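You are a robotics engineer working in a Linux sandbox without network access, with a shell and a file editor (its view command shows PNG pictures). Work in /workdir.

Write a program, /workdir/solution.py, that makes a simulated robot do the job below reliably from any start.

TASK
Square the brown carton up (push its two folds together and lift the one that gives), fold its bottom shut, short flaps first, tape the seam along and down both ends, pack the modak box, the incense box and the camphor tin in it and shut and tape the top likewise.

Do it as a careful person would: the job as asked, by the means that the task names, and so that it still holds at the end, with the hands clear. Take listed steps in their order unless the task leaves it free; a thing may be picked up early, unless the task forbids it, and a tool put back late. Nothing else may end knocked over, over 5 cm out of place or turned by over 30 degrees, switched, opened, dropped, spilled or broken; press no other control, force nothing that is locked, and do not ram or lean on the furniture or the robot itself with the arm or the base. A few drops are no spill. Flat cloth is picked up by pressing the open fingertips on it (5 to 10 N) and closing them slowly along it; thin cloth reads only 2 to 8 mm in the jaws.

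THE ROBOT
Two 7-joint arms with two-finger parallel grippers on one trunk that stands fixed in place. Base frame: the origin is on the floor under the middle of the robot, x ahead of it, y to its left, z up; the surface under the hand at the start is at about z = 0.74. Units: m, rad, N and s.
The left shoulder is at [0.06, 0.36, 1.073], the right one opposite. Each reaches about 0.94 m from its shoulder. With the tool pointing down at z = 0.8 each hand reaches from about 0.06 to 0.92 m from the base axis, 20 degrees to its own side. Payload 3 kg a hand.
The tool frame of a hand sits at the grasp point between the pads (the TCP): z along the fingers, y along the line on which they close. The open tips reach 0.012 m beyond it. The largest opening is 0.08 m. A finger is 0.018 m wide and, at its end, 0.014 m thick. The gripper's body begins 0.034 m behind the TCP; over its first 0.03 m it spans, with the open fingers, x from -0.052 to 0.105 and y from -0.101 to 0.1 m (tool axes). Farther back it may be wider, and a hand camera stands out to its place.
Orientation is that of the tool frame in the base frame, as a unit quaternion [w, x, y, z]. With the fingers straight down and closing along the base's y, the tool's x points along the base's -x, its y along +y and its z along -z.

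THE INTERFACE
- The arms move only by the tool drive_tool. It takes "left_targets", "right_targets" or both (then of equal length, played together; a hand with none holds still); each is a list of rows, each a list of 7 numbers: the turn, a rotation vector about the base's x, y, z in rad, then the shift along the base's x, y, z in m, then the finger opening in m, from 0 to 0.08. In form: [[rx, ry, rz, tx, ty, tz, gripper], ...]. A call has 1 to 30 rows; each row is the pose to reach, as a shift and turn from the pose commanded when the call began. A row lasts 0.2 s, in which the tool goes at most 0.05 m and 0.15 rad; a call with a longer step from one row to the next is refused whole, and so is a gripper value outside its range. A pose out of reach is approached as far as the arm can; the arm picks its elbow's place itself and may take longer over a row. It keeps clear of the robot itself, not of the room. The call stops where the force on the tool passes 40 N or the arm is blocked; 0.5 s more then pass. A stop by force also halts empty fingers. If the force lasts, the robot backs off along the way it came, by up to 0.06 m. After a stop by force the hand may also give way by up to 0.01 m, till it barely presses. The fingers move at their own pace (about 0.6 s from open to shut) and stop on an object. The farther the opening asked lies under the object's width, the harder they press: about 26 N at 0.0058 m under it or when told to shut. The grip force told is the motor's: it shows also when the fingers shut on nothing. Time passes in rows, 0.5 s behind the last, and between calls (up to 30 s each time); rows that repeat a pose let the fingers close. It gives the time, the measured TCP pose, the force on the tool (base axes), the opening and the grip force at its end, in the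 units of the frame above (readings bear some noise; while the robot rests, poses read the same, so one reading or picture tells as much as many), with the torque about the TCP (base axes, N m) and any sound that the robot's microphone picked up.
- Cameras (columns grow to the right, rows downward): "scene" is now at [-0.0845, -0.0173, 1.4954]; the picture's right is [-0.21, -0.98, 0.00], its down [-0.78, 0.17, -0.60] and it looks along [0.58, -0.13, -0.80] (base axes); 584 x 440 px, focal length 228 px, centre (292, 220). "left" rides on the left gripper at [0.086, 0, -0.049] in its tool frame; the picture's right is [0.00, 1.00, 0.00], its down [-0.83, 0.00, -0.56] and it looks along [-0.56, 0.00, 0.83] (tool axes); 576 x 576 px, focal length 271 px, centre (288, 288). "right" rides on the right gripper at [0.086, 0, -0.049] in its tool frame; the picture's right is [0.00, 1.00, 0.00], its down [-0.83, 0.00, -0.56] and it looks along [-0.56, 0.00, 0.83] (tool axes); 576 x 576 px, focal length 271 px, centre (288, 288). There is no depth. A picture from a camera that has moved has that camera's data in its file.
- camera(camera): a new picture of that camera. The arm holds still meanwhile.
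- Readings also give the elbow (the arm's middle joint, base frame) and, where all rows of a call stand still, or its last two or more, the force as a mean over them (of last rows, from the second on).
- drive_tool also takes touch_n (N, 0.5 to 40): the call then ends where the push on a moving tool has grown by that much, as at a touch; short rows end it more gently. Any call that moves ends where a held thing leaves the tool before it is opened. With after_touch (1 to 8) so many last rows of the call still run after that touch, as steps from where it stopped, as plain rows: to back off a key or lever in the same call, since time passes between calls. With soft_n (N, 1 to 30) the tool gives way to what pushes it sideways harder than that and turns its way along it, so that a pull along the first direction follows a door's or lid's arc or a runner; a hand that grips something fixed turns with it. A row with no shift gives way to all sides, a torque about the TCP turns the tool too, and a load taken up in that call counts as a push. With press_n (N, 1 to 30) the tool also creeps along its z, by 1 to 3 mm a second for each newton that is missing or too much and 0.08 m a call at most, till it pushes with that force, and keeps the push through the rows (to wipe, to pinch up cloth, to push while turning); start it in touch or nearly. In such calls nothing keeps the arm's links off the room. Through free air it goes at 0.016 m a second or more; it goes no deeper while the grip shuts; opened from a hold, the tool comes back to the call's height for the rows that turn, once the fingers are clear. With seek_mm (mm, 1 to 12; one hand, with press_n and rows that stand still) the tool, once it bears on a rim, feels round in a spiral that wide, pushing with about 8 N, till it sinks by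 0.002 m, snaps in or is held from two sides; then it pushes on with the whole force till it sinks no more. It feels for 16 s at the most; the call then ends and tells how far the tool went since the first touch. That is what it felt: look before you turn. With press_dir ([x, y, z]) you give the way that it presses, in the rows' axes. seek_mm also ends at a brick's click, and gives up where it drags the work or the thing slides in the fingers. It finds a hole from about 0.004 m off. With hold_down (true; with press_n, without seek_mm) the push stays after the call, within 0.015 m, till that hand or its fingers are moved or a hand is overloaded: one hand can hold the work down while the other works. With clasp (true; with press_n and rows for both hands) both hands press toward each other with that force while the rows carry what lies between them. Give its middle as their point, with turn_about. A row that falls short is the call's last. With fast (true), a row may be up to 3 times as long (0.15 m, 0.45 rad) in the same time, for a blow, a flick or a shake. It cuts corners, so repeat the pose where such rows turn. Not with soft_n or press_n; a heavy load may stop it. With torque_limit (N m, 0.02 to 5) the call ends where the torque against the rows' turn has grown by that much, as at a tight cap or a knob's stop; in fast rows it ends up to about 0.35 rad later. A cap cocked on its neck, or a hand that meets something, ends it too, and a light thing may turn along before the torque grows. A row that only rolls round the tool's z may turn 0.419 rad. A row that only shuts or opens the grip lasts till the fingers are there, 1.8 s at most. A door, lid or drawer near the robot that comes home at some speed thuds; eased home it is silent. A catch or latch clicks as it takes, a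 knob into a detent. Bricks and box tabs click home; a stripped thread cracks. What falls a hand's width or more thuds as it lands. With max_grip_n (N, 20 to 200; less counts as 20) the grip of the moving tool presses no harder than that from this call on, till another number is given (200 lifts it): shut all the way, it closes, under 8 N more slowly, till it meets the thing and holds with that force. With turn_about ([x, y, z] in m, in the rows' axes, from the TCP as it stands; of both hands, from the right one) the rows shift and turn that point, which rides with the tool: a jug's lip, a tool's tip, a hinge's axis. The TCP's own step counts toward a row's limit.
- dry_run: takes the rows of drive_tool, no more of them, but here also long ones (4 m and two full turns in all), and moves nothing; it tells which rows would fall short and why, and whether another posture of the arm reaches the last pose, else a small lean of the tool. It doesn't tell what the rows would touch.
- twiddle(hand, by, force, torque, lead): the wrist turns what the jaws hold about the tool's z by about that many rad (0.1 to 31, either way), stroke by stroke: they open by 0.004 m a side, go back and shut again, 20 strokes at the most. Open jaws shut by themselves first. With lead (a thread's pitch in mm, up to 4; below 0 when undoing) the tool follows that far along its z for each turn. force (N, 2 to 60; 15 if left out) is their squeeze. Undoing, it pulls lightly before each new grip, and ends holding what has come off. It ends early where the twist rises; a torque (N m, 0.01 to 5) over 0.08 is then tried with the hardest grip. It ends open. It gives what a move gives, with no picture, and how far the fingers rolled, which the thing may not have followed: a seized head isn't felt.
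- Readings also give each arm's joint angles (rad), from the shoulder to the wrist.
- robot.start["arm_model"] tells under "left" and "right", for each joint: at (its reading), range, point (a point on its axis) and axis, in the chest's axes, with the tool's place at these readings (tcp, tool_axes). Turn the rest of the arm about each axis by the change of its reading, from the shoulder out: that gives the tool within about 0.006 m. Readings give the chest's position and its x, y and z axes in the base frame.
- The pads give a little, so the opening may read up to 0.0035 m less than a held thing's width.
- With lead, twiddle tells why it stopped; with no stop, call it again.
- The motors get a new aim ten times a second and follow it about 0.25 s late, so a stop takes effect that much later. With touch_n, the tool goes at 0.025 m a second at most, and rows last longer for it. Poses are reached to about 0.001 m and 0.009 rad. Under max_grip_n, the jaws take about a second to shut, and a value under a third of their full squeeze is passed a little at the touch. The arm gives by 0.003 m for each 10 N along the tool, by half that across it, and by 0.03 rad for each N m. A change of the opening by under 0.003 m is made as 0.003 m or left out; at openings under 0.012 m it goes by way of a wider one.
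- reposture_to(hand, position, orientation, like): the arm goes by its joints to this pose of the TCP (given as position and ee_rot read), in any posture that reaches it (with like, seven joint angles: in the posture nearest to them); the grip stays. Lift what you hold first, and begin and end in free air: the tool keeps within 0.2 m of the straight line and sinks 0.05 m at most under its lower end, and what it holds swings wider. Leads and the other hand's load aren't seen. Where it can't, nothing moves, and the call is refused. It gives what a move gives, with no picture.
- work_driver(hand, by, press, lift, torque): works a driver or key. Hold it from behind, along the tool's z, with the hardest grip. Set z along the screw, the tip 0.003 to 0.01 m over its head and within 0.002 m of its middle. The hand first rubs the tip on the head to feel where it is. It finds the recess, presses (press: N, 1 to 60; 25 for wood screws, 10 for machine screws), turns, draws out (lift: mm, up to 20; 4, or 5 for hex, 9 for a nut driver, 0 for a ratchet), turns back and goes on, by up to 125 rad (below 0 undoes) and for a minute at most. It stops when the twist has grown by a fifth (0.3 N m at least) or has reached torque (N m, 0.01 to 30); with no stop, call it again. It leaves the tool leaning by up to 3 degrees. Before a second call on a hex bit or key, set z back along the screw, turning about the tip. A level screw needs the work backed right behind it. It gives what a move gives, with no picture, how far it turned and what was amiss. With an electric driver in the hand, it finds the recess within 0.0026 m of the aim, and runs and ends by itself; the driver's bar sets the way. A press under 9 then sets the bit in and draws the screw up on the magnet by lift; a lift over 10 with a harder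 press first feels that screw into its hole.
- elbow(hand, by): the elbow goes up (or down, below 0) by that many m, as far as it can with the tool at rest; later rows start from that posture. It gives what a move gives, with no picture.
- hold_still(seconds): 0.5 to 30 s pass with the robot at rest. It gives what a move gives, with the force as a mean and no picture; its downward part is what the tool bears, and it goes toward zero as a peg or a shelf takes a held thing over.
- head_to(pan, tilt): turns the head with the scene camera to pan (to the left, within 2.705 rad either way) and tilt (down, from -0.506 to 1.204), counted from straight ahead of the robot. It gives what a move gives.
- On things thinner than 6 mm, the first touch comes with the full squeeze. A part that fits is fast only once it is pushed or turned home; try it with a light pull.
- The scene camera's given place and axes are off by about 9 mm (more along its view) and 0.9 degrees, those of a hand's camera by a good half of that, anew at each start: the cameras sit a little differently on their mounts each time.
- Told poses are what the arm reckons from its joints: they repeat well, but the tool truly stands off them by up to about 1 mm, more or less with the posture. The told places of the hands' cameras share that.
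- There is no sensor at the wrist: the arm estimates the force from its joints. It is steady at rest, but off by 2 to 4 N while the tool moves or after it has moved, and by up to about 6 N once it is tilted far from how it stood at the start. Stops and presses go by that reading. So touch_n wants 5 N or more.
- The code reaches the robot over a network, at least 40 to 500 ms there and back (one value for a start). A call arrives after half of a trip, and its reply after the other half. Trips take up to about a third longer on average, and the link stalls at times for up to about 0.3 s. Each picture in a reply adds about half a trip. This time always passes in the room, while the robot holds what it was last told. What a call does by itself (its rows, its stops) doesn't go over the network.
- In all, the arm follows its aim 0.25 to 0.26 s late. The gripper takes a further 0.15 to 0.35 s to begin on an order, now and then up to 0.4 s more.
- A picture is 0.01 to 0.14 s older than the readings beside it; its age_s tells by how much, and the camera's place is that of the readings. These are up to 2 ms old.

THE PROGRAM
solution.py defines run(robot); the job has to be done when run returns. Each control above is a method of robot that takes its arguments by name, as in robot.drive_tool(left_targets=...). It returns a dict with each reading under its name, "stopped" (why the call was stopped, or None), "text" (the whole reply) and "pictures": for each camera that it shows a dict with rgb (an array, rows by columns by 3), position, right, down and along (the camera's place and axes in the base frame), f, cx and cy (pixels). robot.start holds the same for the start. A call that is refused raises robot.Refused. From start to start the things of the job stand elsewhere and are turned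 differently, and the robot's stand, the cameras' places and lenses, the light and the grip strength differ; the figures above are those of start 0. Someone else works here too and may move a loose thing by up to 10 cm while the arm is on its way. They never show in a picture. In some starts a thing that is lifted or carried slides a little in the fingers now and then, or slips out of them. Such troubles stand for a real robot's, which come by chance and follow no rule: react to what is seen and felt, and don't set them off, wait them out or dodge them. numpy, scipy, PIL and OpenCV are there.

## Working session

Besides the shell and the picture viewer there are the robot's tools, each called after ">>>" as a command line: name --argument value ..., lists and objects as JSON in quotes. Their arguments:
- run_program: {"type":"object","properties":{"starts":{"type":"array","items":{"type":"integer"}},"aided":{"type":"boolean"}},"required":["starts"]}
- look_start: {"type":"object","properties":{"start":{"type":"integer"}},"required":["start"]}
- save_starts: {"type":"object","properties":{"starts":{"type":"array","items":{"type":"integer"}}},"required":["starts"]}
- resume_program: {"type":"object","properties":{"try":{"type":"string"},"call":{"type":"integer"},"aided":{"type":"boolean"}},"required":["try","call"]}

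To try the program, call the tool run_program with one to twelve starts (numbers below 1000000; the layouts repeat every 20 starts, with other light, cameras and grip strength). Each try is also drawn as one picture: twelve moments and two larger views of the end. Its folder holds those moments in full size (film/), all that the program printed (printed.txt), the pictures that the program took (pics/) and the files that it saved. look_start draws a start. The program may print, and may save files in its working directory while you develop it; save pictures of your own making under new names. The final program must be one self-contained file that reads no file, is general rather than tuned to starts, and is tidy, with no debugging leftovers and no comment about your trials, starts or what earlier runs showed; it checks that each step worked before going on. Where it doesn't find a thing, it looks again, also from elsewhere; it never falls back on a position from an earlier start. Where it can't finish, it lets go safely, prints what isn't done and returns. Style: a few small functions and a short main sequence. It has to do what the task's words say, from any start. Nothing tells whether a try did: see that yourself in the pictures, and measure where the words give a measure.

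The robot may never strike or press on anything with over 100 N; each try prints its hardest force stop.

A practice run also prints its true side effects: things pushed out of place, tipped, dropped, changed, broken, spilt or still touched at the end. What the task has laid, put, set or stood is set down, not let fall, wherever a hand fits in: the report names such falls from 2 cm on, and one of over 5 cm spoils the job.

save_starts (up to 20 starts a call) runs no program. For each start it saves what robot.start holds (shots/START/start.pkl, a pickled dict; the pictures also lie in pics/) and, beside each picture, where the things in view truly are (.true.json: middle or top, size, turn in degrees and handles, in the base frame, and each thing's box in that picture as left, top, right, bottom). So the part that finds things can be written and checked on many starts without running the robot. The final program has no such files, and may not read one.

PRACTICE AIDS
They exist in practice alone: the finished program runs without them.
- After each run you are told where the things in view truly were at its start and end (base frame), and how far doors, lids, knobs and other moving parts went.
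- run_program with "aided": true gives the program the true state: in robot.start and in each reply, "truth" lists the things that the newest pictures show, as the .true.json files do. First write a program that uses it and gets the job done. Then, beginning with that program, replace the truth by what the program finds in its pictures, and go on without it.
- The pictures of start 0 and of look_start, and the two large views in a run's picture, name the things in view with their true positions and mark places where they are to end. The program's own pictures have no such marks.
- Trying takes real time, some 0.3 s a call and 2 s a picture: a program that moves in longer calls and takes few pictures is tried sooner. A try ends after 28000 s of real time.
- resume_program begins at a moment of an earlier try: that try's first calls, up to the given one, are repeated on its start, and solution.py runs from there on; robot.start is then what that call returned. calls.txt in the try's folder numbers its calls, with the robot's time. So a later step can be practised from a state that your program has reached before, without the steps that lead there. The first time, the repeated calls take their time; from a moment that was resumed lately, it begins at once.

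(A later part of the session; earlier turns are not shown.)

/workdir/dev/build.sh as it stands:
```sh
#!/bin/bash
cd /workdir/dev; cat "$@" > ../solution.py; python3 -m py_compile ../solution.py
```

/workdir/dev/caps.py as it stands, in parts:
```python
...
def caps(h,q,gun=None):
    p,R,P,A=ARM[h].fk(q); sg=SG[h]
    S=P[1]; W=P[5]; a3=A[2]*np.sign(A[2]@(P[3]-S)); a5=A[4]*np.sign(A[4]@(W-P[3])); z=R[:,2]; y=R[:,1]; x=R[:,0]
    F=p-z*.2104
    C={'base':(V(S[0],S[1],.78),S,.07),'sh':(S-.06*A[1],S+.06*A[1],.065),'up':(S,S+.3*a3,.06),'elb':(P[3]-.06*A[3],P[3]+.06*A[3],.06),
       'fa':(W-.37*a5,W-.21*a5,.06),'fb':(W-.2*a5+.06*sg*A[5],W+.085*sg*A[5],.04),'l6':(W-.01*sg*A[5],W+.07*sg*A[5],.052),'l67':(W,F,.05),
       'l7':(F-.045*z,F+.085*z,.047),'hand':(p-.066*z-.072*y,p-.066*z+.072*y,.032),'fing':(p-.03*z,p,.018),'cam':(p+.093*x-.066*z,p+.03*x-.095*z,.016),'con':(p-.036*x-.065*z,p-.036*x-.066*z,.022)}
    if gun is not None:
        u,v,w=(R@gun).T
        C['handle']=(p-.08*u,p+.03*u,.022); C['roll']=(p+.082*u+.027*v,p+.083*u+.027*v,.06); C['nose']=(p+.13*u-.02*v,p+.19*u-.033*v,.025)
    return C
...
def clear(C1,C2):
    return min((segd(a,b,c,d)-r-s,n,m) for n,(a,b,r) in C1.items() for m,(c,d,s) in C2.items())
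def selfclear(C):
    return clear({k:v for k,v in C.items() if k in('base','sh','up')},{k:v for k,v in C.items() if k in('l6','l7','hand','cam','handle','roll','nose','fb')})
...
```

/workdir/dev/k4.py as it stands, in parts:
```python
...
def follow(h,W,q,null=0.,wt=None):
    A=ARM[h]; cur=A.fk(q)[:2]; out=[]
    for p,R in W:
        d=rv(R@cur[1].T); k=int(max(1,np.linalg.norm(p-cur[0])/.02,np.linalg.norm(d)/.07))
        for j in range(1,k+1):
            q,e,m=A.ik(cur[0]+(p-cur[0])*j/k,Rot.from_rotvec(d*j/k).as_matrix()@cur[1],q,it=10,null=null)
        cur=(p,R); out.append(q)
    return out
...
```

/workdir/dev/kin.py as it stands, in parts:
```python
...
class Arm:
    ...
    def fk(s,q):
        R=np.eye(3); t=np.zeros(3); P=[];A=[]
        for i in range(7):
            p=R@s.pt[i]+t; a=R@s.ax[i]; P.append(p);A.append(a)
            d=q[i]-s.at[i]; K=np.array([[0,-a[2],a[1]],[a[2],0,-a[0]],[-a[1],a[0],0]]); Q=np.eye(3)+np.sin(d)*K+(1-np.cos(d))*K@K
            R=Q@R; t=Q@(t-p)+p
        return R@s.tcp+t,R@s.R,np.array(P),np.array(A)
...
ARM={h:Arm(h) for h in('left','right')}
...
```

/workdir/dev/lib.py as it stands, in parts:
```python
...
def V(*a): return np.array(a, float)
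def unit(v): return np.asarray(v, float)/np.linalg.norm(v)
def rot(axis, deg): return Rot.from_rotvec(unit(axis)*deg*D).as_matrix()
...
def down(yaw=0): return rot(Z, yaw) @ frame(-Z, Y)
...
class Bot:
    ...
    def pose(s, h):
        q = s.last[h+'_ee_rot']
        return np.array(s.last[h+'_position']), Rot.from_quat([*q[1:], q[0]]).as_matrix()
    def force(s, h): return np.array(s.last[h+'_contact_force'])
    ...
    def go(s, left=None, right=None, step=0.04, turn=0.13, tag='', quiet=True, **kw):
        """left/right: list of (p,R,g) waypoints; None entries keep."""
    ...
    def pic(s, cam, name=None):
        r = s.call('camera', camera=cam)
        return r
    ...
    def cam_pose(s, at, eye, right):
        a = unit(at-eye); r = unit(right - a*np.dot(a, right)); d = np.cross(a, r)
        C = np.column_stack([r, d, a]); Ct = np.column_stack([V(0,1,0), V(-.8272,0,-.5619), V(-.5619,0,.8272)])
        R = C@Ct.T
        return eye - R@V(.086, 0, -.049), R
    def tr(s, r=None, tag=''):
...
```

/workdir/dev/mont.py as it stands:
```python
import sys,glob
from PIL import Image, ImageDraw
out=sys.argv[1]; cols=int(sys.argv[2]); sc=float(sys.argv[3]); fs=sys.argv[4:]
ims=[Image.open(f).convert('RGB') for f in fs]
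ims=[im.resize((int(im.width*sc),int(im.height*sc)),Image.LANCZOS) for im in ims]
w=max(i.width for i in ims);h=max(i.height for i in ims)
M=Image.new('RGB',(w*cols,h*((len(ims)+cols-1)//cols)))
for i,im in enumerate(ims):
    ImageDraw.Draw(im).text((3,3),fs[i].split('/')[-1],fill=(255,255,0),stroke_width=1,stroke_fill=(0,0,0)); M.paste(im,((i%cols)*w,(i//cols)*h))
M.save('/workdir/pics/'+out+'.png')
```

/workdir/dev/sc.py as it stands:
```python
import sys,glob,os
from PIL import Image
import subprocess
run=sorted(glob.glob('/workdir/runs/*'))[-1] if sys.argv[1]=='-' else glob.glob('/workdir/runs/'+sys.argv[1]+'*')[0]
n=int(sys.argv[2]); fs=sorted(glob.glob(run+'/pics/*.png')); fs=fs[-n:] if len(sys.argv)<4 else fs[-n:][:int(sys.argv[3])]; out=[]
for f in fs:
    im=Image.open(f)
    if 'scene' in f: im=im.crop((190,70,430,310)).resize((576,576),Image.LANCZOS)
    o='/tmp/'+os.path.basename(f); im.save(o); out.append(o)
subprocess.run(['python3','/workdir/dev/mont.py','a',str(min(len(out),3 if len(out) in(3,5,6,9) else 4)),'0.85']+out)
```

View /workdir/pics/a.png

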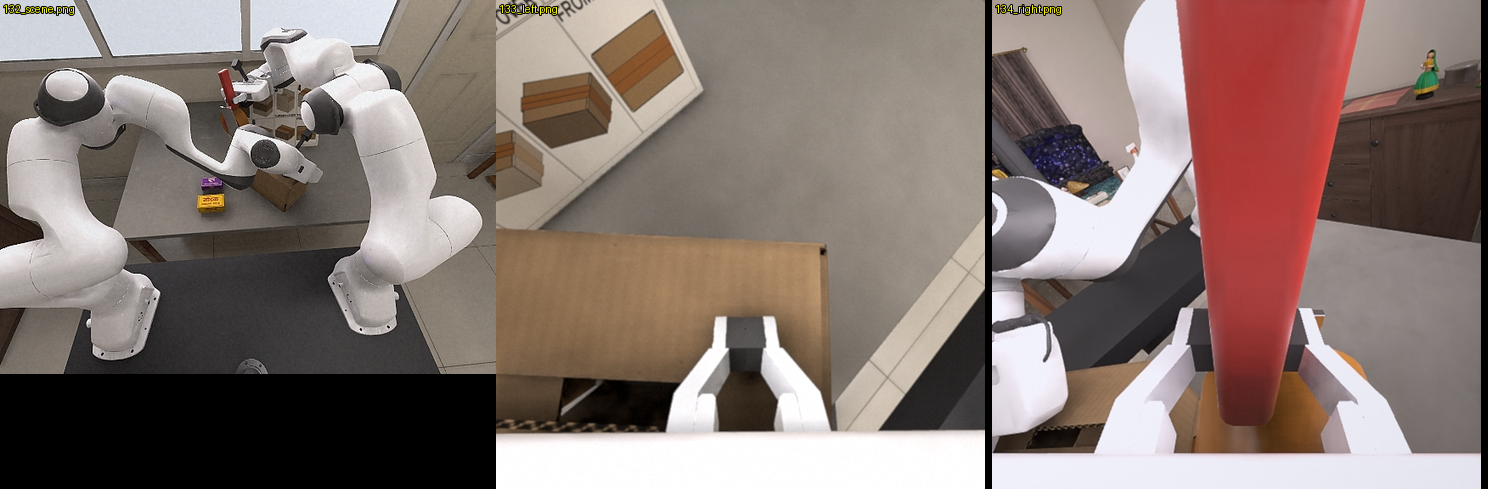

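```bash
cd /workdir/dev; tail -1 ../runs/024_start15/calls.txt; cat > e12.py <<'E'
def run(robot):
    b = Bot(robot)
    def rep(t): print(t, 'FL', b.force('left'),'FR', Q.T@b.force('right'),'T',Q.T@V(*b.last['right_ft_torque']),[l[:90] for l in b.last['text'].split('\n') if 'sound' in l or 'heard' in l],end=''); b.tr()
    C=V(.437,-.152,.907); Q=rot(Z,-48)
    T=-Q@Y
    def G(s,h,be):
        u=-Z*np.cos(be*D)-T*np.sin(be*D); v=-T*np.cos(be*D)+Z*np.sin(be*D); M=np.column_stack([-u,v,-np.cross(u,v)])
        return C+T*s+Z*h-.195*u+.034*v, M
    b.go(left=(b.cmd['left'][0]-V(0,0,.005),))
    b.go(right=[G(-.15,-.035,-18),G(-.135,-.047,-18)],step=.01); rep('near')
    b.go(right=G(-.116,-.047,-18),step=.005); rep('116')
    b.go(right=G(-.108,-.047,-18),step=.005); rep('108')
    b.go(right=G(-.108,-.02,-18),step=.005); rep('up')
    b.go(right=G(-.108,0,-18),step=.005); rep('up')
    b.go(right=[G(-.107,.006,-18),G(-.102,.011,-18),G(-.09,.011,-18)],step=.003); rep('edge')
    b.go(right=[G(-.05,.011,-18)],step=.005); rep('top'); b.pic('scene')
    b.go(right=[G(-.05,.04,-18)],step=.005); rep('lift'); b.pic('scene')
    p,R=b.pose('left'); b.go(left=[(p+V(0,0,.06),),(p+V(-.05,.1,.1),)])
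    b.go(left=b.cam_pose(C-T*.1,C-T*.2-Q@X*.15+Z*.05,T)); b.pic('left')
E
./build.sh lib.py e12.py
```

```text
98 234.3 s camera
```

>>> resume_program --try "024_start15" --call 98 --aided true

```text
start 15: the program ran to its end; ended at 258 s after 14 calls; force stops 0; side effects: tape gun is still touched; picture: runs/025_start15/film.png
truly, at the start (base frame, m): modak box middle [0.37, 0.11, 0.76], turned -90.0 degrees; brown carton inside top [0.417, -0.13, 0.813], turned -90.0 degrees; incense box middle [0.47, 0.11, 0.755], turned -90.0 degrees; camphor tin middle [0.57, 0.11, 0.757], turned -90.0 degrees; carton leaflet middle [0.76, -0.18, 0.873], turned -90.0 degrees; brown carton back top flap middle [0.543, -0.27, 0.751], turned to 0.0 degrees (shut 90.0, open 0.0); brown carton back wall middle [0.46, -0.27, 0.751], turned to 178.0 degrees (shut 90.0, open 0.0); brown carton front top flap middle [0.543, -0.13, 0.742], turned to 0.0 degrees (shut 90.0, open 0.0); red tape gun middle [0.47, -0.5, 0.769], turned 10.0 degrees; brown carton left top flap middle [0.539, -0.1, 0.748], turned to 0.0 degrees (shut 90.0, open 0.0); brown carton back bottom flap middle [0.376, -0.27, 0.751], turned to 0.0 degrees (shut 90.0, open 0.0); brown carton left wall middle [0.46, -0.1, 0.748], turned to 2.0 degrees (shut 90.0, open 0.0); brown carton front bottom flap middle [0.376, -0.13, 0.742], turned to 0.0 degrees (shut 90.0, open 0.0); brown carton left bottom flap middle [0.38, -0.1, 0.748], turned to 0.0 degrees (shut 90.0, open 0.0)
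truly, at the end (base frame, m): brown carton middle [0.35, -0.134, 0.859], turned -130.0 degrees; modak box middle [0.37, 0.11, 0.76], turned -90.0 degrees; incense box middle [0.47, 0.11, 0.755], turned -90.0 degrees; camphor tin middle [0.57, 0.11, 0.757], turned -90.0 degrees; red tape gun middle [0.543, -0.057, 1.065], turned -138.0 degrees; brown carton left bottom flap middle [0.45, -0.129, 0.904], turned to 89.0 degrees (shut 90.0, open 0.0); brown carton front bottom flap middle [0.369, -0.151, 0.932], turned to 46.7 degrees (shut 90.0, open 0.0); brown carton left wall middle [0.472, -0.101, 0.859], turned to 92.3 degrees (shut 90.0, open 0.0); brown carton back bottom flap middle [0.438, -0.201, 0.921], turned to 67.2 degrees (shut 90.0, open 0.0); brown carton right bottom flap middle [0.362, -0.228, 0.904], turned to 88.4 degrees (shut 90.0, open 0.0); brown carton left top flap middle [0.473, -0.1, 0.779], turned to -1.2 degrees (shut 90.0, open 0.0); brown carton back wall middle [0.463, -0.223, 0.859], turned to 87.7 degrees (shut 90.0, open 0.0); brown carton front top flap middle [0.35, -0.135, 0.775], turned to 1.2 degrees (shut 90.0, open 0.0); brown carton right wall middle [0.34, -0.256, 0.859], turned to 92.3 degrees (shut 90.0, open 0.0); brown carton right top flap middle [0.341, -0.255, 0.779], turned to 1.2 degrees (shut 90.0, open 0.0); carton leaflet middle [0.761, -0.18, 0.873], turned -90.0 degrees
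truly, parts that move: brown carton back top flap turns from 90 (shut) to 0 (open) degrees: 0 at the start, -1.6 to 0.8 on the way, 0.3 at the end; brown carton back wall turns from 90 (shut) to 0 (open) degrees: 178 at the start, 87.7 to 178 on the way, 87.7 at the end; brown carton front top flap turns from 90 (shut) to 0 (open) degrees: 0 at the start, 0 to 5.1 on the way, 1.2 at the end; brown carton left top flap turns from 90 (shut) to 0 (open) degrees: 0 at the start, -1.2 to 0 on the way, -1.2 at the end; brown carton back bottom flap turns from 90 (shut) to 0 (open) degrees: 0 at the start, 0 to 90.5 on the way, 67.2 at the end; brown carton left wall turns from 90 (shut) to 0 (open) degrees: 2 at the start, 2 to 92.3 on the way, 92.3 at the end; brown carton front bottom flap turns from 90 (shut) to 0 (open) degrees: 0 at the start, 0 to 68.8 on the way, 46.7 at the end; brown carton left bottom flap turns from 90 (shut) to 0 (open) degrees: 0 at the start, 0 to 92.7 on the way, 89 at the end
near FL [ 1.9  1.2 36. ] FR [-3.568  -0.8243 -4.9   ] T [-0.1026  0.0654 -0.07  ] []    TR  rbf=90 bbf=90 rw=90 fbf=69 bw=90 lbf=90 rtf=1 btf=-1 lw=90 ftf=4 | carton [0.389, -0.098, 0.859] y-138.0 t90 bwp [0.409, -0.27, 0.859] in [0.436, -0.151, 0.901]
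116 FL [ 1.6  1.7 36.5] FR [-3.4342 -0.6756 -4.5   ] T [-0.136   0.0283 -0.13  ] []    TR  rbf=90 bbf=90 rw=90 fbf=69 bw=90 lbf=90 rtf=1 btf=-1 lw=90 ftf=4 | carton [0.389, -0.098, 0.859] y-138.0 t90 bwp [0.409, -0.27, 0.859] in [0.436, -0.151, 0.901]
108 FL [ 1.5  1.3 36.3] FR [-3.2026  4.3639 -4.5   ] T [ 0.6653  0.1411 -0.01  ] []    TR  rbf=90 bbf=90 rw=90 fbf=69 bw=90 lbf=90 rtf=1 btf=-1 lw=90 ftf=4 | carton [0.389, -0.098, 0.859] y-138.0 t90 bwp [0.409, -0.27, 0.859] in [0.436, -0.151, 0.901]
up FL [ 1.   1.8 36.5] FR [-2.7493  3.8211 -5.    ] T [ 0.5716  0.037  -0.03  ] ['heard: rip']    TR  rbf=90 bbf=90 rw=90 fbf=69 bw=90 lbf=90 rtf=1 btf=-1 lw=90 ftf=4 | carton [0.388, -0.098, 0.859] y-138.0 t90 bwp [0.409, -0.27, 0.859] in [0.436, -0.151, 0.901]
up FL [ 1.4  1.5 36.2] FR [-4.0429  2.8329 -5.8   ] T [ 0.7835  0.1827 -0.16  ] ['heard: rip']    TR  rbf=90 bbf=90 rw=90 fbf=69 bw=90 lbf=90 rtf=1 btf=-1 lw=90 ftf=4 | carton [0.388, -0.098, 0.859] y-138.0 t90 bwp [0.408, -0.27, 0.859] in [0.436, -0.151, 0.901]
edge FL [ 1.4  0.8 35.8] FR [-3.8626 11.5517  4.1   ] T [1.0065 0.251  0.11  ] []    TR  rbf=90 bbf=90 rw=90 fbf=69 bw=90 lbf=90 rtf=1 btf=-1 lw=90 ftf=4 | carton [0.388, -0.098, 0.859] y-138.0 t90 bwp [0.408, -0.27, 0.859] in [0.436, -0.151, 0.901]
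top FL [ 0.8  1.3 35. ] FR [-4.5163 13.2168 24.2   ] T [1.1937 0.0555 0.    ] []    TR  rbf=92 bbf=90 rw=90 fbf=69 bw=90 lbf=93 rtf=1 btf=-1 lw=90 ftf=4 | carton [0.388, -0.098, 0.859] y-138.0 t90 bwp [0.408, -0.27, 0.859] in [0.436, -0.151, 0.901]
lift FL [-3.3 -2.8 38.1] FR [ -1.1736   3.4789 -13.3   ] T [ 1.1201 -0.2953 -0.15  ] []    TR  rbf=90 bbf=90 rw=90 fbf=68 bw=90 lbf=90 rtf=1 btf=-2 lw=90 ftf=5 | carton [0.385, -0.099, 0.861] y-138.0 t90 bwp [0.406, -0.271, 0.859] in [0.433, -0.153, 0.903]
[13]  t=257.1 stop=None
    l p=[ 0.4148 -0.0511  0.9551] err=[-73.6 -69.9  63.2] rerr=38.3 F=[-1.  -3.   0.9] T=[0.17, -0.03, 0.5] w=0.0 g=26.6 q=[-0.91  1.72  1.35  2.48 -2.86  0.58 -1.87]
    >> left hand out of reach, approached as far as the arm can: row 5 (row 5: joint 2, 5 at its end (1 is at the shoulder); short by 0.012 m and 0.07 rad) | stops so far: 2, the hardest at 43 N
```

```bash
cd /workdir/dev; python3 sc.py - 3; ls ../runs/025_start15/film
```

```text
00_206s.png
01_219s.png
02_219s.png
03_231s.png
04_231s.png
05_244s.png
06_244s.png
07_250s.png
08_250s.png
09_253s.png
10_253s.png
11_258s.png
```

View /workdir/pics/a.png

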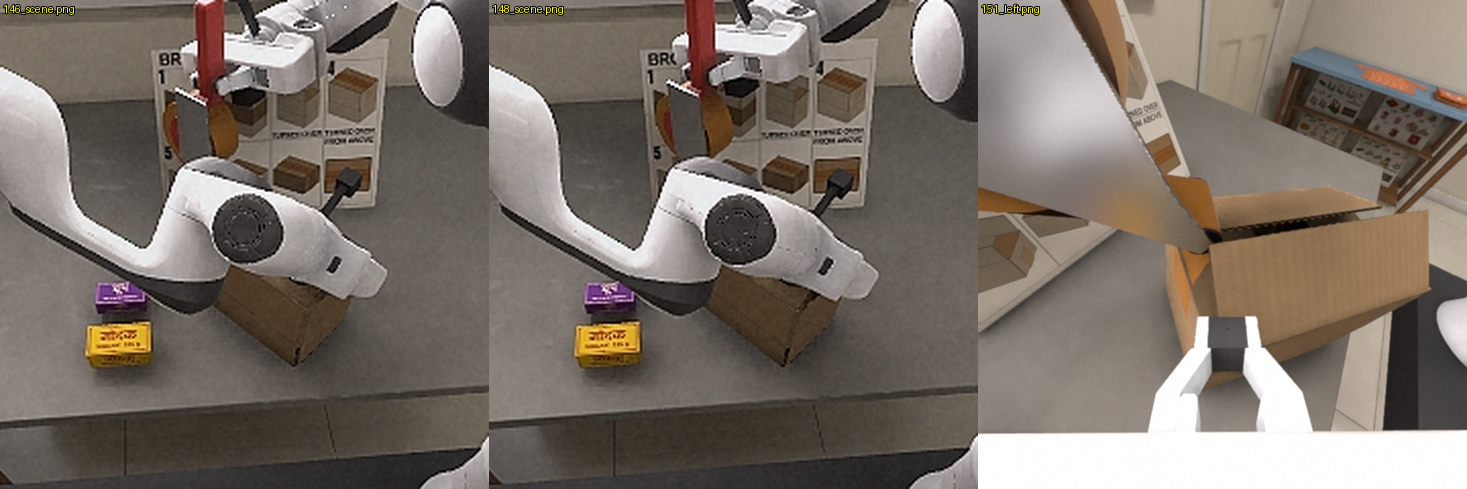

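```bash
cd /workdir/dev; sed -i "s/'l7':(F-.045\*z,F+.085\*z,.047)/'l7':(F,F+.085*z,.047),'l7b':(F-.035*z,F,.056)/" caps.py; cat > k3.py <<'E'
from k4 import *
import sys
qr0=[0.23,0.13,-0.61,2.73,0.23,0.31,-0.77]; ql0=[0.618,-0.241,0.105,2.344,0.028,1.037,0.705]
def leaf(C,x0):
    e=unit(V(.193,0,.265)); best=9
    for k,(a,b,r) in C.items():
        for p in (a,b):
            q=p-V(x0,0,.74); t=np.clip(q@e,0,.328); d=q-t*e; d[1]=0
            best=min(best,np.linalg.norm(d)-r)
    return best
def marg(h,q): A=ARM[h]; return np.minimum(q-A.rng[:,0],A.rng[:,1]-q).min()
def err(h,q,p): return np.linalg.norm(ARM[h].fk(q)[0]-p)
def test(t,Tdeg,c,d,top,lam=35):
    Rg=rot(Y,-t)@np.diag([-1,1,-1.]); T=rot(Z,Tdeg)@X; w=np.cross(Z,T); C=V(*c,top); Q=rot(Z,Tdeg+90)
    def P(s,h,be):
        u=-Z*np.cos(be*D)-T*np.sin(be*D); v=-T*np.cos(be*D)+Z*np.sin(be*D); G=np.column_stack([u,v,np.cross(u,v)])
        return C+T*s+Z*h-.196*u+.035*v, G@Rg
    G0=rot(Z,10); W=[(V(.42,-.526,.8),G0@Rg),(V(.42,-.526,1.05),G0@Rg),P(0.05,.1,0),P(-.13,.06,-15)]
    W+=[P(-.12,-.05,-15),P(-.1,.012,-15),P(-.06,.012,-10),P(0,.012,0),P(.1,.012,10),P(.112,-.05,42),P(.112,-.05,25)]
    o=follow('right',W,qr0,.005)[4:]; W=W[4:]; CR=[caps('right',q,Rg.T) for q in o]
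    s='R m %.2f e %.3f self %.3f leaf %.3f'%(min(marg('right',q) for q in o),max(err('right',q,w_[0]) for q,w_ in zip(o,W)),min(selfclear(k) for k in CR)[0],min(leaf(k,c[0]+d) for k in CR))
    for psi in(-45,45):
        R=lambda ps:Q@rot(Z,ps)@rot(Y,-lam)@down(0)
        WL=[(V(.45,.1,1.05),down(0)),(C+T*.05+Z*.1,R(psi)),(C+T*.05+Z*.01,R(psi)),(C-w*.06+Z*.01-T*.0,R(0))]
        ol=follow('left',WL,ql0,.005)[2:]
        cl=[clear(caps('left',ol[i>2]),CR[i])for i in range(7)]
        big=[clear({k:v for k,v in caps('left',ol[i>2]).items()},{k:v for k,v in CR[i].items() if k not in('roll','nose','handle')})for i in range(7)]
        s+=' | L m %.2f e %.3f gun %.3f %s/%s arm %.3f %s/%s'%(min(marg('left',q) for q in ol),err('left',ol[0],WL[2][0]),*min(cl),*min(big))
    return s
if __name__=='__main__':
  for c,d in(((.37,-.15),.22),((.43,-.22),.28),((.51,-.15),.25)):
   for top in(.909,.842):
    for t in (0,20):
      for Td in(-100,-115,-130):
        print(c,top,t,Td,test(t,Td,c,d,top))
E
time python3 k3.py
```

```text
(0.37, -0.15) 0.909 0 -100 R m 0.66 e 0.000 self 0.164 leaf 0.074 | L m 0.22 e 0.000 gun -0.039 l6/roll arm 0.000 l6/fing | L m 0.00 e 0.000 gun 0.012 hand/roll arm 0.013 l7b/up
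(0.37, -0.15) 0.909 0 -115 R m 0.64 e 0.000 self 0.096 leaf 0.048 | L m 0.39 e 0.000 gun -0.001 hand/nose arm 0.052 l7b/fing | L m 0.00 e 0.000 gun 0.008 l7b/up arm 0.008 l7b/up
(0.37, -0.15) 0.909 0 -130 R m 0.38 e 0.000 self 0.045 leaf 0.040 | L m 0.11 e 0.000 gun -0.001 hand/nose arm 0.050 fb/elb | L m 0.03 e 0.000 gun 0.012 hand/roll arm 0.037 l7b/up
(0.37, -0.15) 0.909 20 -100 R m 0.76 e 0.000 self 0.138 leaf 0.131 | L m 0.22 e 0.000 gun -0.039 l6/roll arm 0.000 l6/fing | L m 0.00 e 0.000 gun 0.012 hand/roll arm 0.019 l7b/up
(0.37, -0.15) 0.909 20 -115 R m 0.51 e 0.000 self 0.091 leaf 0.102 | L m 0.39 e 0.000 gun -0.001 hand/nose arm 0.052 l7b/fing | L m 0.00 e 0.000 gun 0.012 hand/roll arm 0.038 l7b/up
(0.37, -0.15) 0.909 20 -130 R m 0.25 e 0.000 self 0.023 leaf 0.091 | L m 0.11 e 0.000 gun -0.001 hand/nose arm 0.052 l7b/fing | L m 0.03 e 0.000 gun 0.012 hand/roll arm 0.042 l7b/sh
(0.37, -0.15) 0.842 0 -100 R m 0.78 e 0.000 self 0.164 leaf 0.035 | L m 0.31 e 0.000 gun -0.040 l6/roll arm -0.013 l6/fing | L m 0.00 e 0.000 gun 0.008 fa/elb arm 0.008 fa/elb
(0.37, -0.15) 0.842 0 -115 R m 0.64 e 0.000 self 0.104 leaf 0.009 | L m 0.32 e 0.000 gun -0.001 hand/nose arm 0.052 l7b/fing | L m 0.00 e 0.000 gun 0.015 hand/roll arm 0.036 l7b/up
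(0.37, -0.15) 0.842 0 -130 R m 0.39 e 0.000 self 0.045 leaf 0.000 | L m 0.00 e 0.000 gun -0.001 hand/nose arm 0.045 fb/elb | L m 0.00 e 0.000 gun 0.017 hand/roll arm 0.060 l7b/up
(0.37, -0.15) 0.842 20 -100 R m 0.73 e 0.000 self 0.158 leaf 0.091 | L m 0.31 e 0.000 gun -0.040 l6/roll arm -0.013 l6/fing | L m 0.00 e 0.000 gun 0.012 hand/roll arm 0.047 l7b/up
(0.37, -0.15) 0.842 20 -115 R m 0.48 e 0.000 self 0.097 leaf 0.060 | L m 0.32 e 0.000 gun -0.001 hand/nose arm 0.052 l7b/fing | L m 0.00 e 0.000 gun 0.015 hand/roll arm 0.035 l7b/sh
(0.37, -0.15) 0.842 20 -130 R m 0.22 e 0.000 self 0.032 leaf 0.046 | L m 0.00 e 0.000 gun -0.001 hand/nose arm 0.052 l7b/fing | L m 0.00 e 0.000 gun 0.017 hand/roll arm 0.038 l7b/sh
(0.43, -0.22) 0.909 0 -100 R m 0.54 e 0.000 self 0.191 leaf 0.122 | L m 0.54 e 0.000 gun -0.018 l6/roll arm -0.000 l7b/elb | L m 0.00 e 0.000 gun -0.032 fa/elb arm -0.032 fa/elb
(0.43, -0.22) 0.909 0 -115 R m 0.64 e 0.000 self 0.168 leaf 0.097 | L m 0.61 e 0.000 gun -0.001 hand/nose arm 0.018 l7b/elb | L m 0.09 e 0.000 gun 0.004 l6/elb arm 0.004 l6/elb
(0.43, -0.22) 0.909 0 -130 R m 0.66 e 0.000 self 0.100 leaf 0.088 | L m 0.55 e 0.000 gun -0.001 hand/nose arm 0.045 fb/elb | L m 0.20 e 0.000 gun 0.011 l7b/up arm 0.011 l7b/up
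(0.43, -0.22) 0.909 20 -100 R m 0.84 e 0.000 self 0.193 leaf 0.179 | L m 0.54 e 0.000 gun -0.018 l6/roll arm 0.035 l6/fing | L m 0.00 e 0.000 gun 0.010 l7b/elb arm 0.010 l7b/elb
(0.43, -0.22) 0.909 20 -115 R m 0.78 e 0.000 self 0.160 leaf 0.148 | L m 0.61 e 0.000 gun -0.001 hand/nose arm 0.052 l7b/fing | L m 0.09 e 0.000 gun 0.012 hand/roll arm 0.026 l7b/up
(0.43, -0.22) 0.909 20 -130 R m 0.52 e 0.000 self 0.105 leaf 0.134 | L m 0.55 e 0.000 gun -0.001 hand/nose arm 0.052 l7b/fing | L m 0.20 e 0.000 gun 0.012 hand/roll arm 0.047 l7b/up
(0.43, -0.22) 0.842 0 -100 R m 0.65 e 0.000 self 0.192 leaf 0.083 | L m 0.53 e 0.000 gun -0.024 l6/roll arm 0.028 l6/fing | L m 0.00 e 0.000 gun -0.037 fa/elb arm -0.037 fa/elb
(0.43, -0.22) 0.842 0 -115 R m 0.75 e 0.000 self 0.174 leaf 0.057 | L m 0.50 e 0.000 gun -0.001 hand/nose arm 0.040 l7b/elb | L m 0.03 e 0.000 gun 0.011 fa/elb arm 0.011 fa/elb
(0.43, -0.22) 0.842 0 -130 R m 0.67 e 0.000 self 0.109 leaf 0.049 | L m 0.41 e 0.000 gun -0.001 hand/nose arm 0.052 l7b/fing | L m 0.12 e 0.000 gun 0.012 hand/roll arm 0.041 l7b/up
(0.43, -0.22) 0.842 20 -100 R m 0.91 e 0.000 self 0.192 leaf 0.139 | L m 0.53 e 0.000 gun -0.024 l6/roll arm 0.028 l6/fing | L m 0.00 e 0.000 gun 0.012 hand/roll arm 0.054 l7b/elb
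(0.43, -0.22) 0.842 20 -115 R m 0.75 e 0.000 self 0.178 leaf 0.109 | L m 0.50 e 0.000 gun -0.001 hand/nose arm 0.052 l7b/fing | L m 0.03 e 0.000 gun 0.012 hand/roll arm 0.055 l7b/up
(0.43, -0.22) 0.842 20 -130 R m 0.49 e 0.000 self 0.110 leaf 0.094 | L m 0.41 e 0.000 gun -0.001 hand/nose arm 0.052 l7b/fing | L m 0.12 e 0.000 gun 0.012 hand/roll arm 0.062 l7b/sh
(0.51, -0.15) 0.909 0 -100 R m 0.00 e 1.404 self 0.109 leaf 0.085 | L m 0.59 e 0.000 gun -0.098 base/l6 arm -0.098 base/l6 | L m 0.05 e 0.000 gun -0.098 base/l6 arm -0.098 base/l6
(0.51, -0.15) 0.909 0 -115 R m 0.25 e 0.009 self 0.154 leaf 0.080 | L m 0.60 e 0.000 gun -0.021 l6/elb arm -0.021 l6/elb | L m 0.16 e 0.000 gun -0.107 l7b/elb arm -0.107 l7b/elb
(0.51, -0.15) 0.909 0 -130 R m 0.58 e 0.000 self 0.171 leaf 0.064 | L m 0.49 e 0.000 gun -0.013 fb/elb arm -0.013 fb/elb | L m 0.28 e 0.000 gun -0.098 l7b/elb arm -0.098 l7b/elb
(0.51, -0.15) 0.909 20 -100 R m 0.37 e 0.017 self 0.149 leaf 0.166 | L m 0.59 e 0.000 gun -0.001 hand/nose arm 0.012 hand/elb | L m 0.05 e 0.000 gun -0.087 l7b/elb arm -0.087 l7b/elb
(0.51, -0.15) 0.909 20 -115 R m 0.00 e 1.216 self 0.115 leaf 0.132 | L m 0.60 e 0.000 gun -0.096 l6/fa arm -0.096 l6/fa | L m 0.16 e 0.000 gun -0.113 l7b/elb arm -0.113 l7b/elb
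(0.51, -0.15) 0.909 20 -130 R m 0.40 e 0.000 self 0.133 leaf 0.111 | L m 0.49 e 0.000 gun -0.001 hand/nose arm 0.052 l7b/fing | L m 0.28 e 0.000 gun -0.019 l7b/elb arm -0.019 l7b/elb
(0.51, -0.15) 0.842 0 -100 R m 0.25 e 0.022 self 0.150 leaf 0.068 | L m 0.48 e 0.000 gun -0.001 hand/nose arm 0.019 l7b/elb | L m 0.00 e 0.000 gun -0.096 l7b/elb arm -0.096 l7b/elb
(0.51, -0.15) 0.842 0 -115 R m 0.34 e 0.012 self 0.150 leaf 0.041 | L m 0.48 e 0.000 gun -0.001 hand/nose arm 0.005 l6/elb | L m 0.09 e 0.000 gun -0.110 l7b/elb arm -0.110 l7b/elb
(0.51, -0.15) 0.842 0 -130 R m 0.45 e 0.000 self 0.165 leaf 0.025 | L m 0.24 e 0.000 gun -0.011 fb/elb arm -0.011 fb/elb | L m 0.16 e 0.000 gun -0.082 l7b/elb arm -0.082 l7b/elb
(0.51, -0.15) 0.842 20 -100 R m 0.00 e 0.252 self 0.087 leaf 0.022 | L m 0.48 e 0.000 gun -0.104 l67/fa arm -0.104 l67/fa | L m 0.00 e 0.000 gun -0.108 l6/elb arm -0.108 l6/elb
(0.51, -0.15) 0.842 20 -115 R m 0.33 e 0.012 self 0.153 leaf 0.093 | L m 0.48 e 0.000 gun -0.001 hand/nose arm 0.052 l7b/fing | L m 0.09 e 0.000 gun -0.073 l7b/elb arm -0.073 l7b/elb
(0.51, -0.15) 0.842 20 -130 R m 0.43 e 0.000 self 0.138 leaf 0.070 | L m 0.24 e 0.000 gun -0.001 hand/nose arm 0.052 l7b/fing | L m 0.16 e 0.000 gun -0.003 l7b/elb arm -0.003 l7b/elb
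real	0m15.084s
user	0m15.196s
sys	0m0.040s
```

```bash
cd /workdir; ls; ls dev runs; cat dev/lib.py
```

```text
__pycache__
dev
pics
runs
shots
solution.py
start0
summ.py
dev:
build.sh
caps.py
e1.py
e10.py
e11.py
e12.py
e2.py
e3.py
e4.py
e5.py
e6.py
e7.py
e8.py
e9.py
geo.py
k2.py
k3.py
k4.py
kin.py
layouts.py
lib.py
mont.py
sc.py

runs:
002_start15
003_start15
004_start15
005_start15
006_start15
007_start15
008_start15
009_start15
010_start15
011_start15
012_start15
013_start15
014_start15
015_start15
016_start15
017_start15
018_start15
019_start15
020_start15
021_start15
022_start15
023_start15
024_start15
025_start15
import numpy as np, json, pickle
from scipy.spatial.transform import Rotation as Rot
from PIL import Image
np.set_printoptions(precision=4, suppress=True, linewidth=200)
X, Y, Z = np.eye(3)
D = np.pi/180
def V(*a): return np.array(a, float)
def unit(v): return np.asarray(v, float)/np.linalg.norm(v)
def rot(axis, deg): return Rot.from_rotvec(unit(axis)*deg*D).as_matrix()
def frame(z, y):
    z = unit(z); y = unit(y - z*np.dot(y, z)); return np.column_stack([np.cross(y, z), y, z])
def down(yaw=0): return rot(Z, yaw) @ frame(-Z, Y)
def rv(R): return Rot.from_matrix(R).as_rotvec()
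class Bot:
    def __init__(s, robot):
        s.r = robot; s.last = robot.start; s.cmd = {}; s.n = 0; s.gun = False
        for h in ('left', 'right'):
            s.cmd[h] = [*s.pose(h), min(.08, max(0, s.last[h+'_gripper_width']))]
            if s.last[h+'_grasp_force'] > 3: s.cmd[h][2] = 0.0
    def pose(s, h):
        q = s.last[h+'_ee_rot']
        return np.array(s.last[h+'_position']), Rot.from_quat([*q[1:], q[0]]).as_matrix()
    def force(s, h): return np.array(s.last[h+'_contact_force'])
    def sync(s, h): s.cmd[h][:2] = s.pose(h)
    def show(s, tag='', hands=('left', 'right')):
        o = f'[{s.n}] {tag} t={s.last["clock"]:.1f} stop={s.last["stopped"]}'
        for h in hands:
            p, R = s.pose(h)
            o += f'\n    {h[0]} p={p} err={np.round((p-s.cmd[h][0])*1000,1)} rerr={np.linalg.norm(rv(R@s.cmd[h][1].T))/D:.1f} F={s.force(h)} T={s.last[h+"_ft_torque"]} w={s.last[h+"_gripper_width"]} g={s.last[h+"_grasp_force"]} q={np.round(s.last[h+"_joint angles"],2)}'
        print(o)
        ex = [l for l in s.last['text'].split('\n') if not l.startswith(('clock', 'left_', 'right_', 'chest', 'head pan', 'left joints allow', 'right joints allow'))]
        if ex: print('    >>', ' | '.join(ex)[:600])
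    def call(s, name, **kw):
        s.n += 1
        r = getattr(s.r, name)(**kw)
        if 'left_position' in r: s.last = r
        return r
    def go(s, left=None, right=None, step=0.04, turn=0.13, tag='', quiet=True, **kw):
        """left/right: list of (p,R,g) waypoints; None entries keep."""
        W = {h: w for h, w in (('left', left), ('right', right)) if w is not None}
        for h in W:
            if isinstance(W[h], tuple): W[h] = [W[h]]
        n = max(len(w) for w in W.values())
        cur = {h: list(s.cmd[h]) for h in W}; rows = {h: [] for h in W}
        for i in range(n):
            nxt = {}; k = 1
            for h in W:
                w = W[h][min(i, len(W[h])-1)]
                w = list(w)+[None]*(3-len(w))
                nxt[h] = [cur[h][j] if w[j] is None else w[j] for j in range(3)]
                k = max(k, int(np.ceil(np.linalg.norm(nxt[h][0]-cur[h][0])/step-1e-6)), int(np.ceil(np.linalg.norm(rv(nxt[h][1]@cur[h][1].T))/turn-1e-6)))
            for h in W:
                d = rv(nxt[h][1]@cur[h][1].T)
                for j in range(1, k+1):
                    rows[h].append([cur[h][0]+(nxt[h][0]-cur[h][0])*j/k, Rot.from_rotvec(d*j/k).as_matrix()@cur[h][1], nxt[h][2]])
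            cur = nxt
        N = len(next(iter(rows.values())))
        for a in range(0, N, 30):
            args = {h+'_targets': [[*map(float, rv(R@s.cmd[h][1].T)), *map(float, p-s.cmd[h][0]), float(g)] for p, R, g in rows[h][a:a+30]] for h in W}
            r = s.call('drive_tool', **args, **kw)
            for h in W: s.cmd[h] = list(rows[h][a:a+30][-1])
            if not quiet or (r['stopped'] and 'touch_n' not in kw) or 'out of reach' in r['text']: s.show(tag, list(W))
            short = 'out of reach' in r['text']
            if r['stopped'] or short or 'press_n' in kw or 'soft_n' in kw:
                for h in W: s.sync(h)
            if r['stopped'] or short: return r['stopped'] or 'short'
    def pic(s, cam, name=None):
        r = s.call('camera', camera=cam)
        return r
    def truth(s, r, names=None):
        T = r.get('truth'); 
        if isinstance(T, dict): T = T.get('things')
        return {t['name']: t for t in (T or [])}
    def cam_pose(s, at, eye, right):
        a = unit(at-eye); r = unit(right - a*np.dot(a, right)); d = np.cross(a, r)
        C = np.column_stack([r, d, a]); Ct = np.column_stack([V(0,1,0), V(-.8272,0,-.5619), V(-.5619,0,.8272)])
        R = C@Ct.T
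        return eye - R@V(.086, 0, -.049), R
    def tr(s, r=None, tag=''):
        T = s.truth(r or s.last); o = []
        for n, t in T.items():
            if 'now' in t: o.append(f"{''.join(w[0] for w in n.split()[2:])}={t['now']:.0f}")
        for n in ('brown carton',)+(('red tape gun',) if s.gun else ()):
            if n in T: t = T[n]; o.append(f"| {n[-6:]} {t['centre']} y{t['yaw']} t{t['tilt']}")
        for n in ('brown carton back wall',):
            if n in T: o.append(f"bwp {T[n]['pivot']}")
        if 'brown carton inside' in T: o.append(f"in {T['brown carton inside']['top']}")
        print('    TR', tag, ' '.join(o)); return T
    def box(s, pic=True):
        """carton centre (xy) and yaw from the truth; yaw 0 = long axis along y"""
        r = s.pic('scene') if pic else s.last
        T = s.truth(r); W = {n.split()[2]: V(*t['centre']) for n, t in T.items() if n.endswith(' wall')}
        if 'brown carton' in T: W['front'] = V(*T['brown carton']['centre'])
        ds = [(W[a]-W[b], k) for a, b, k in (('left', 'right', 0), ('back', 'front', 90)) if a in W and b in W]
        d, k = ds[0]; a, b = ('left', 'right') if k == 0 else ('back', 'front')
        yaw = (np.arctan2(d[1], d[0])/D-90+k+120) % 180-120
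        return (W[a]+W[b])/2, yaw
```

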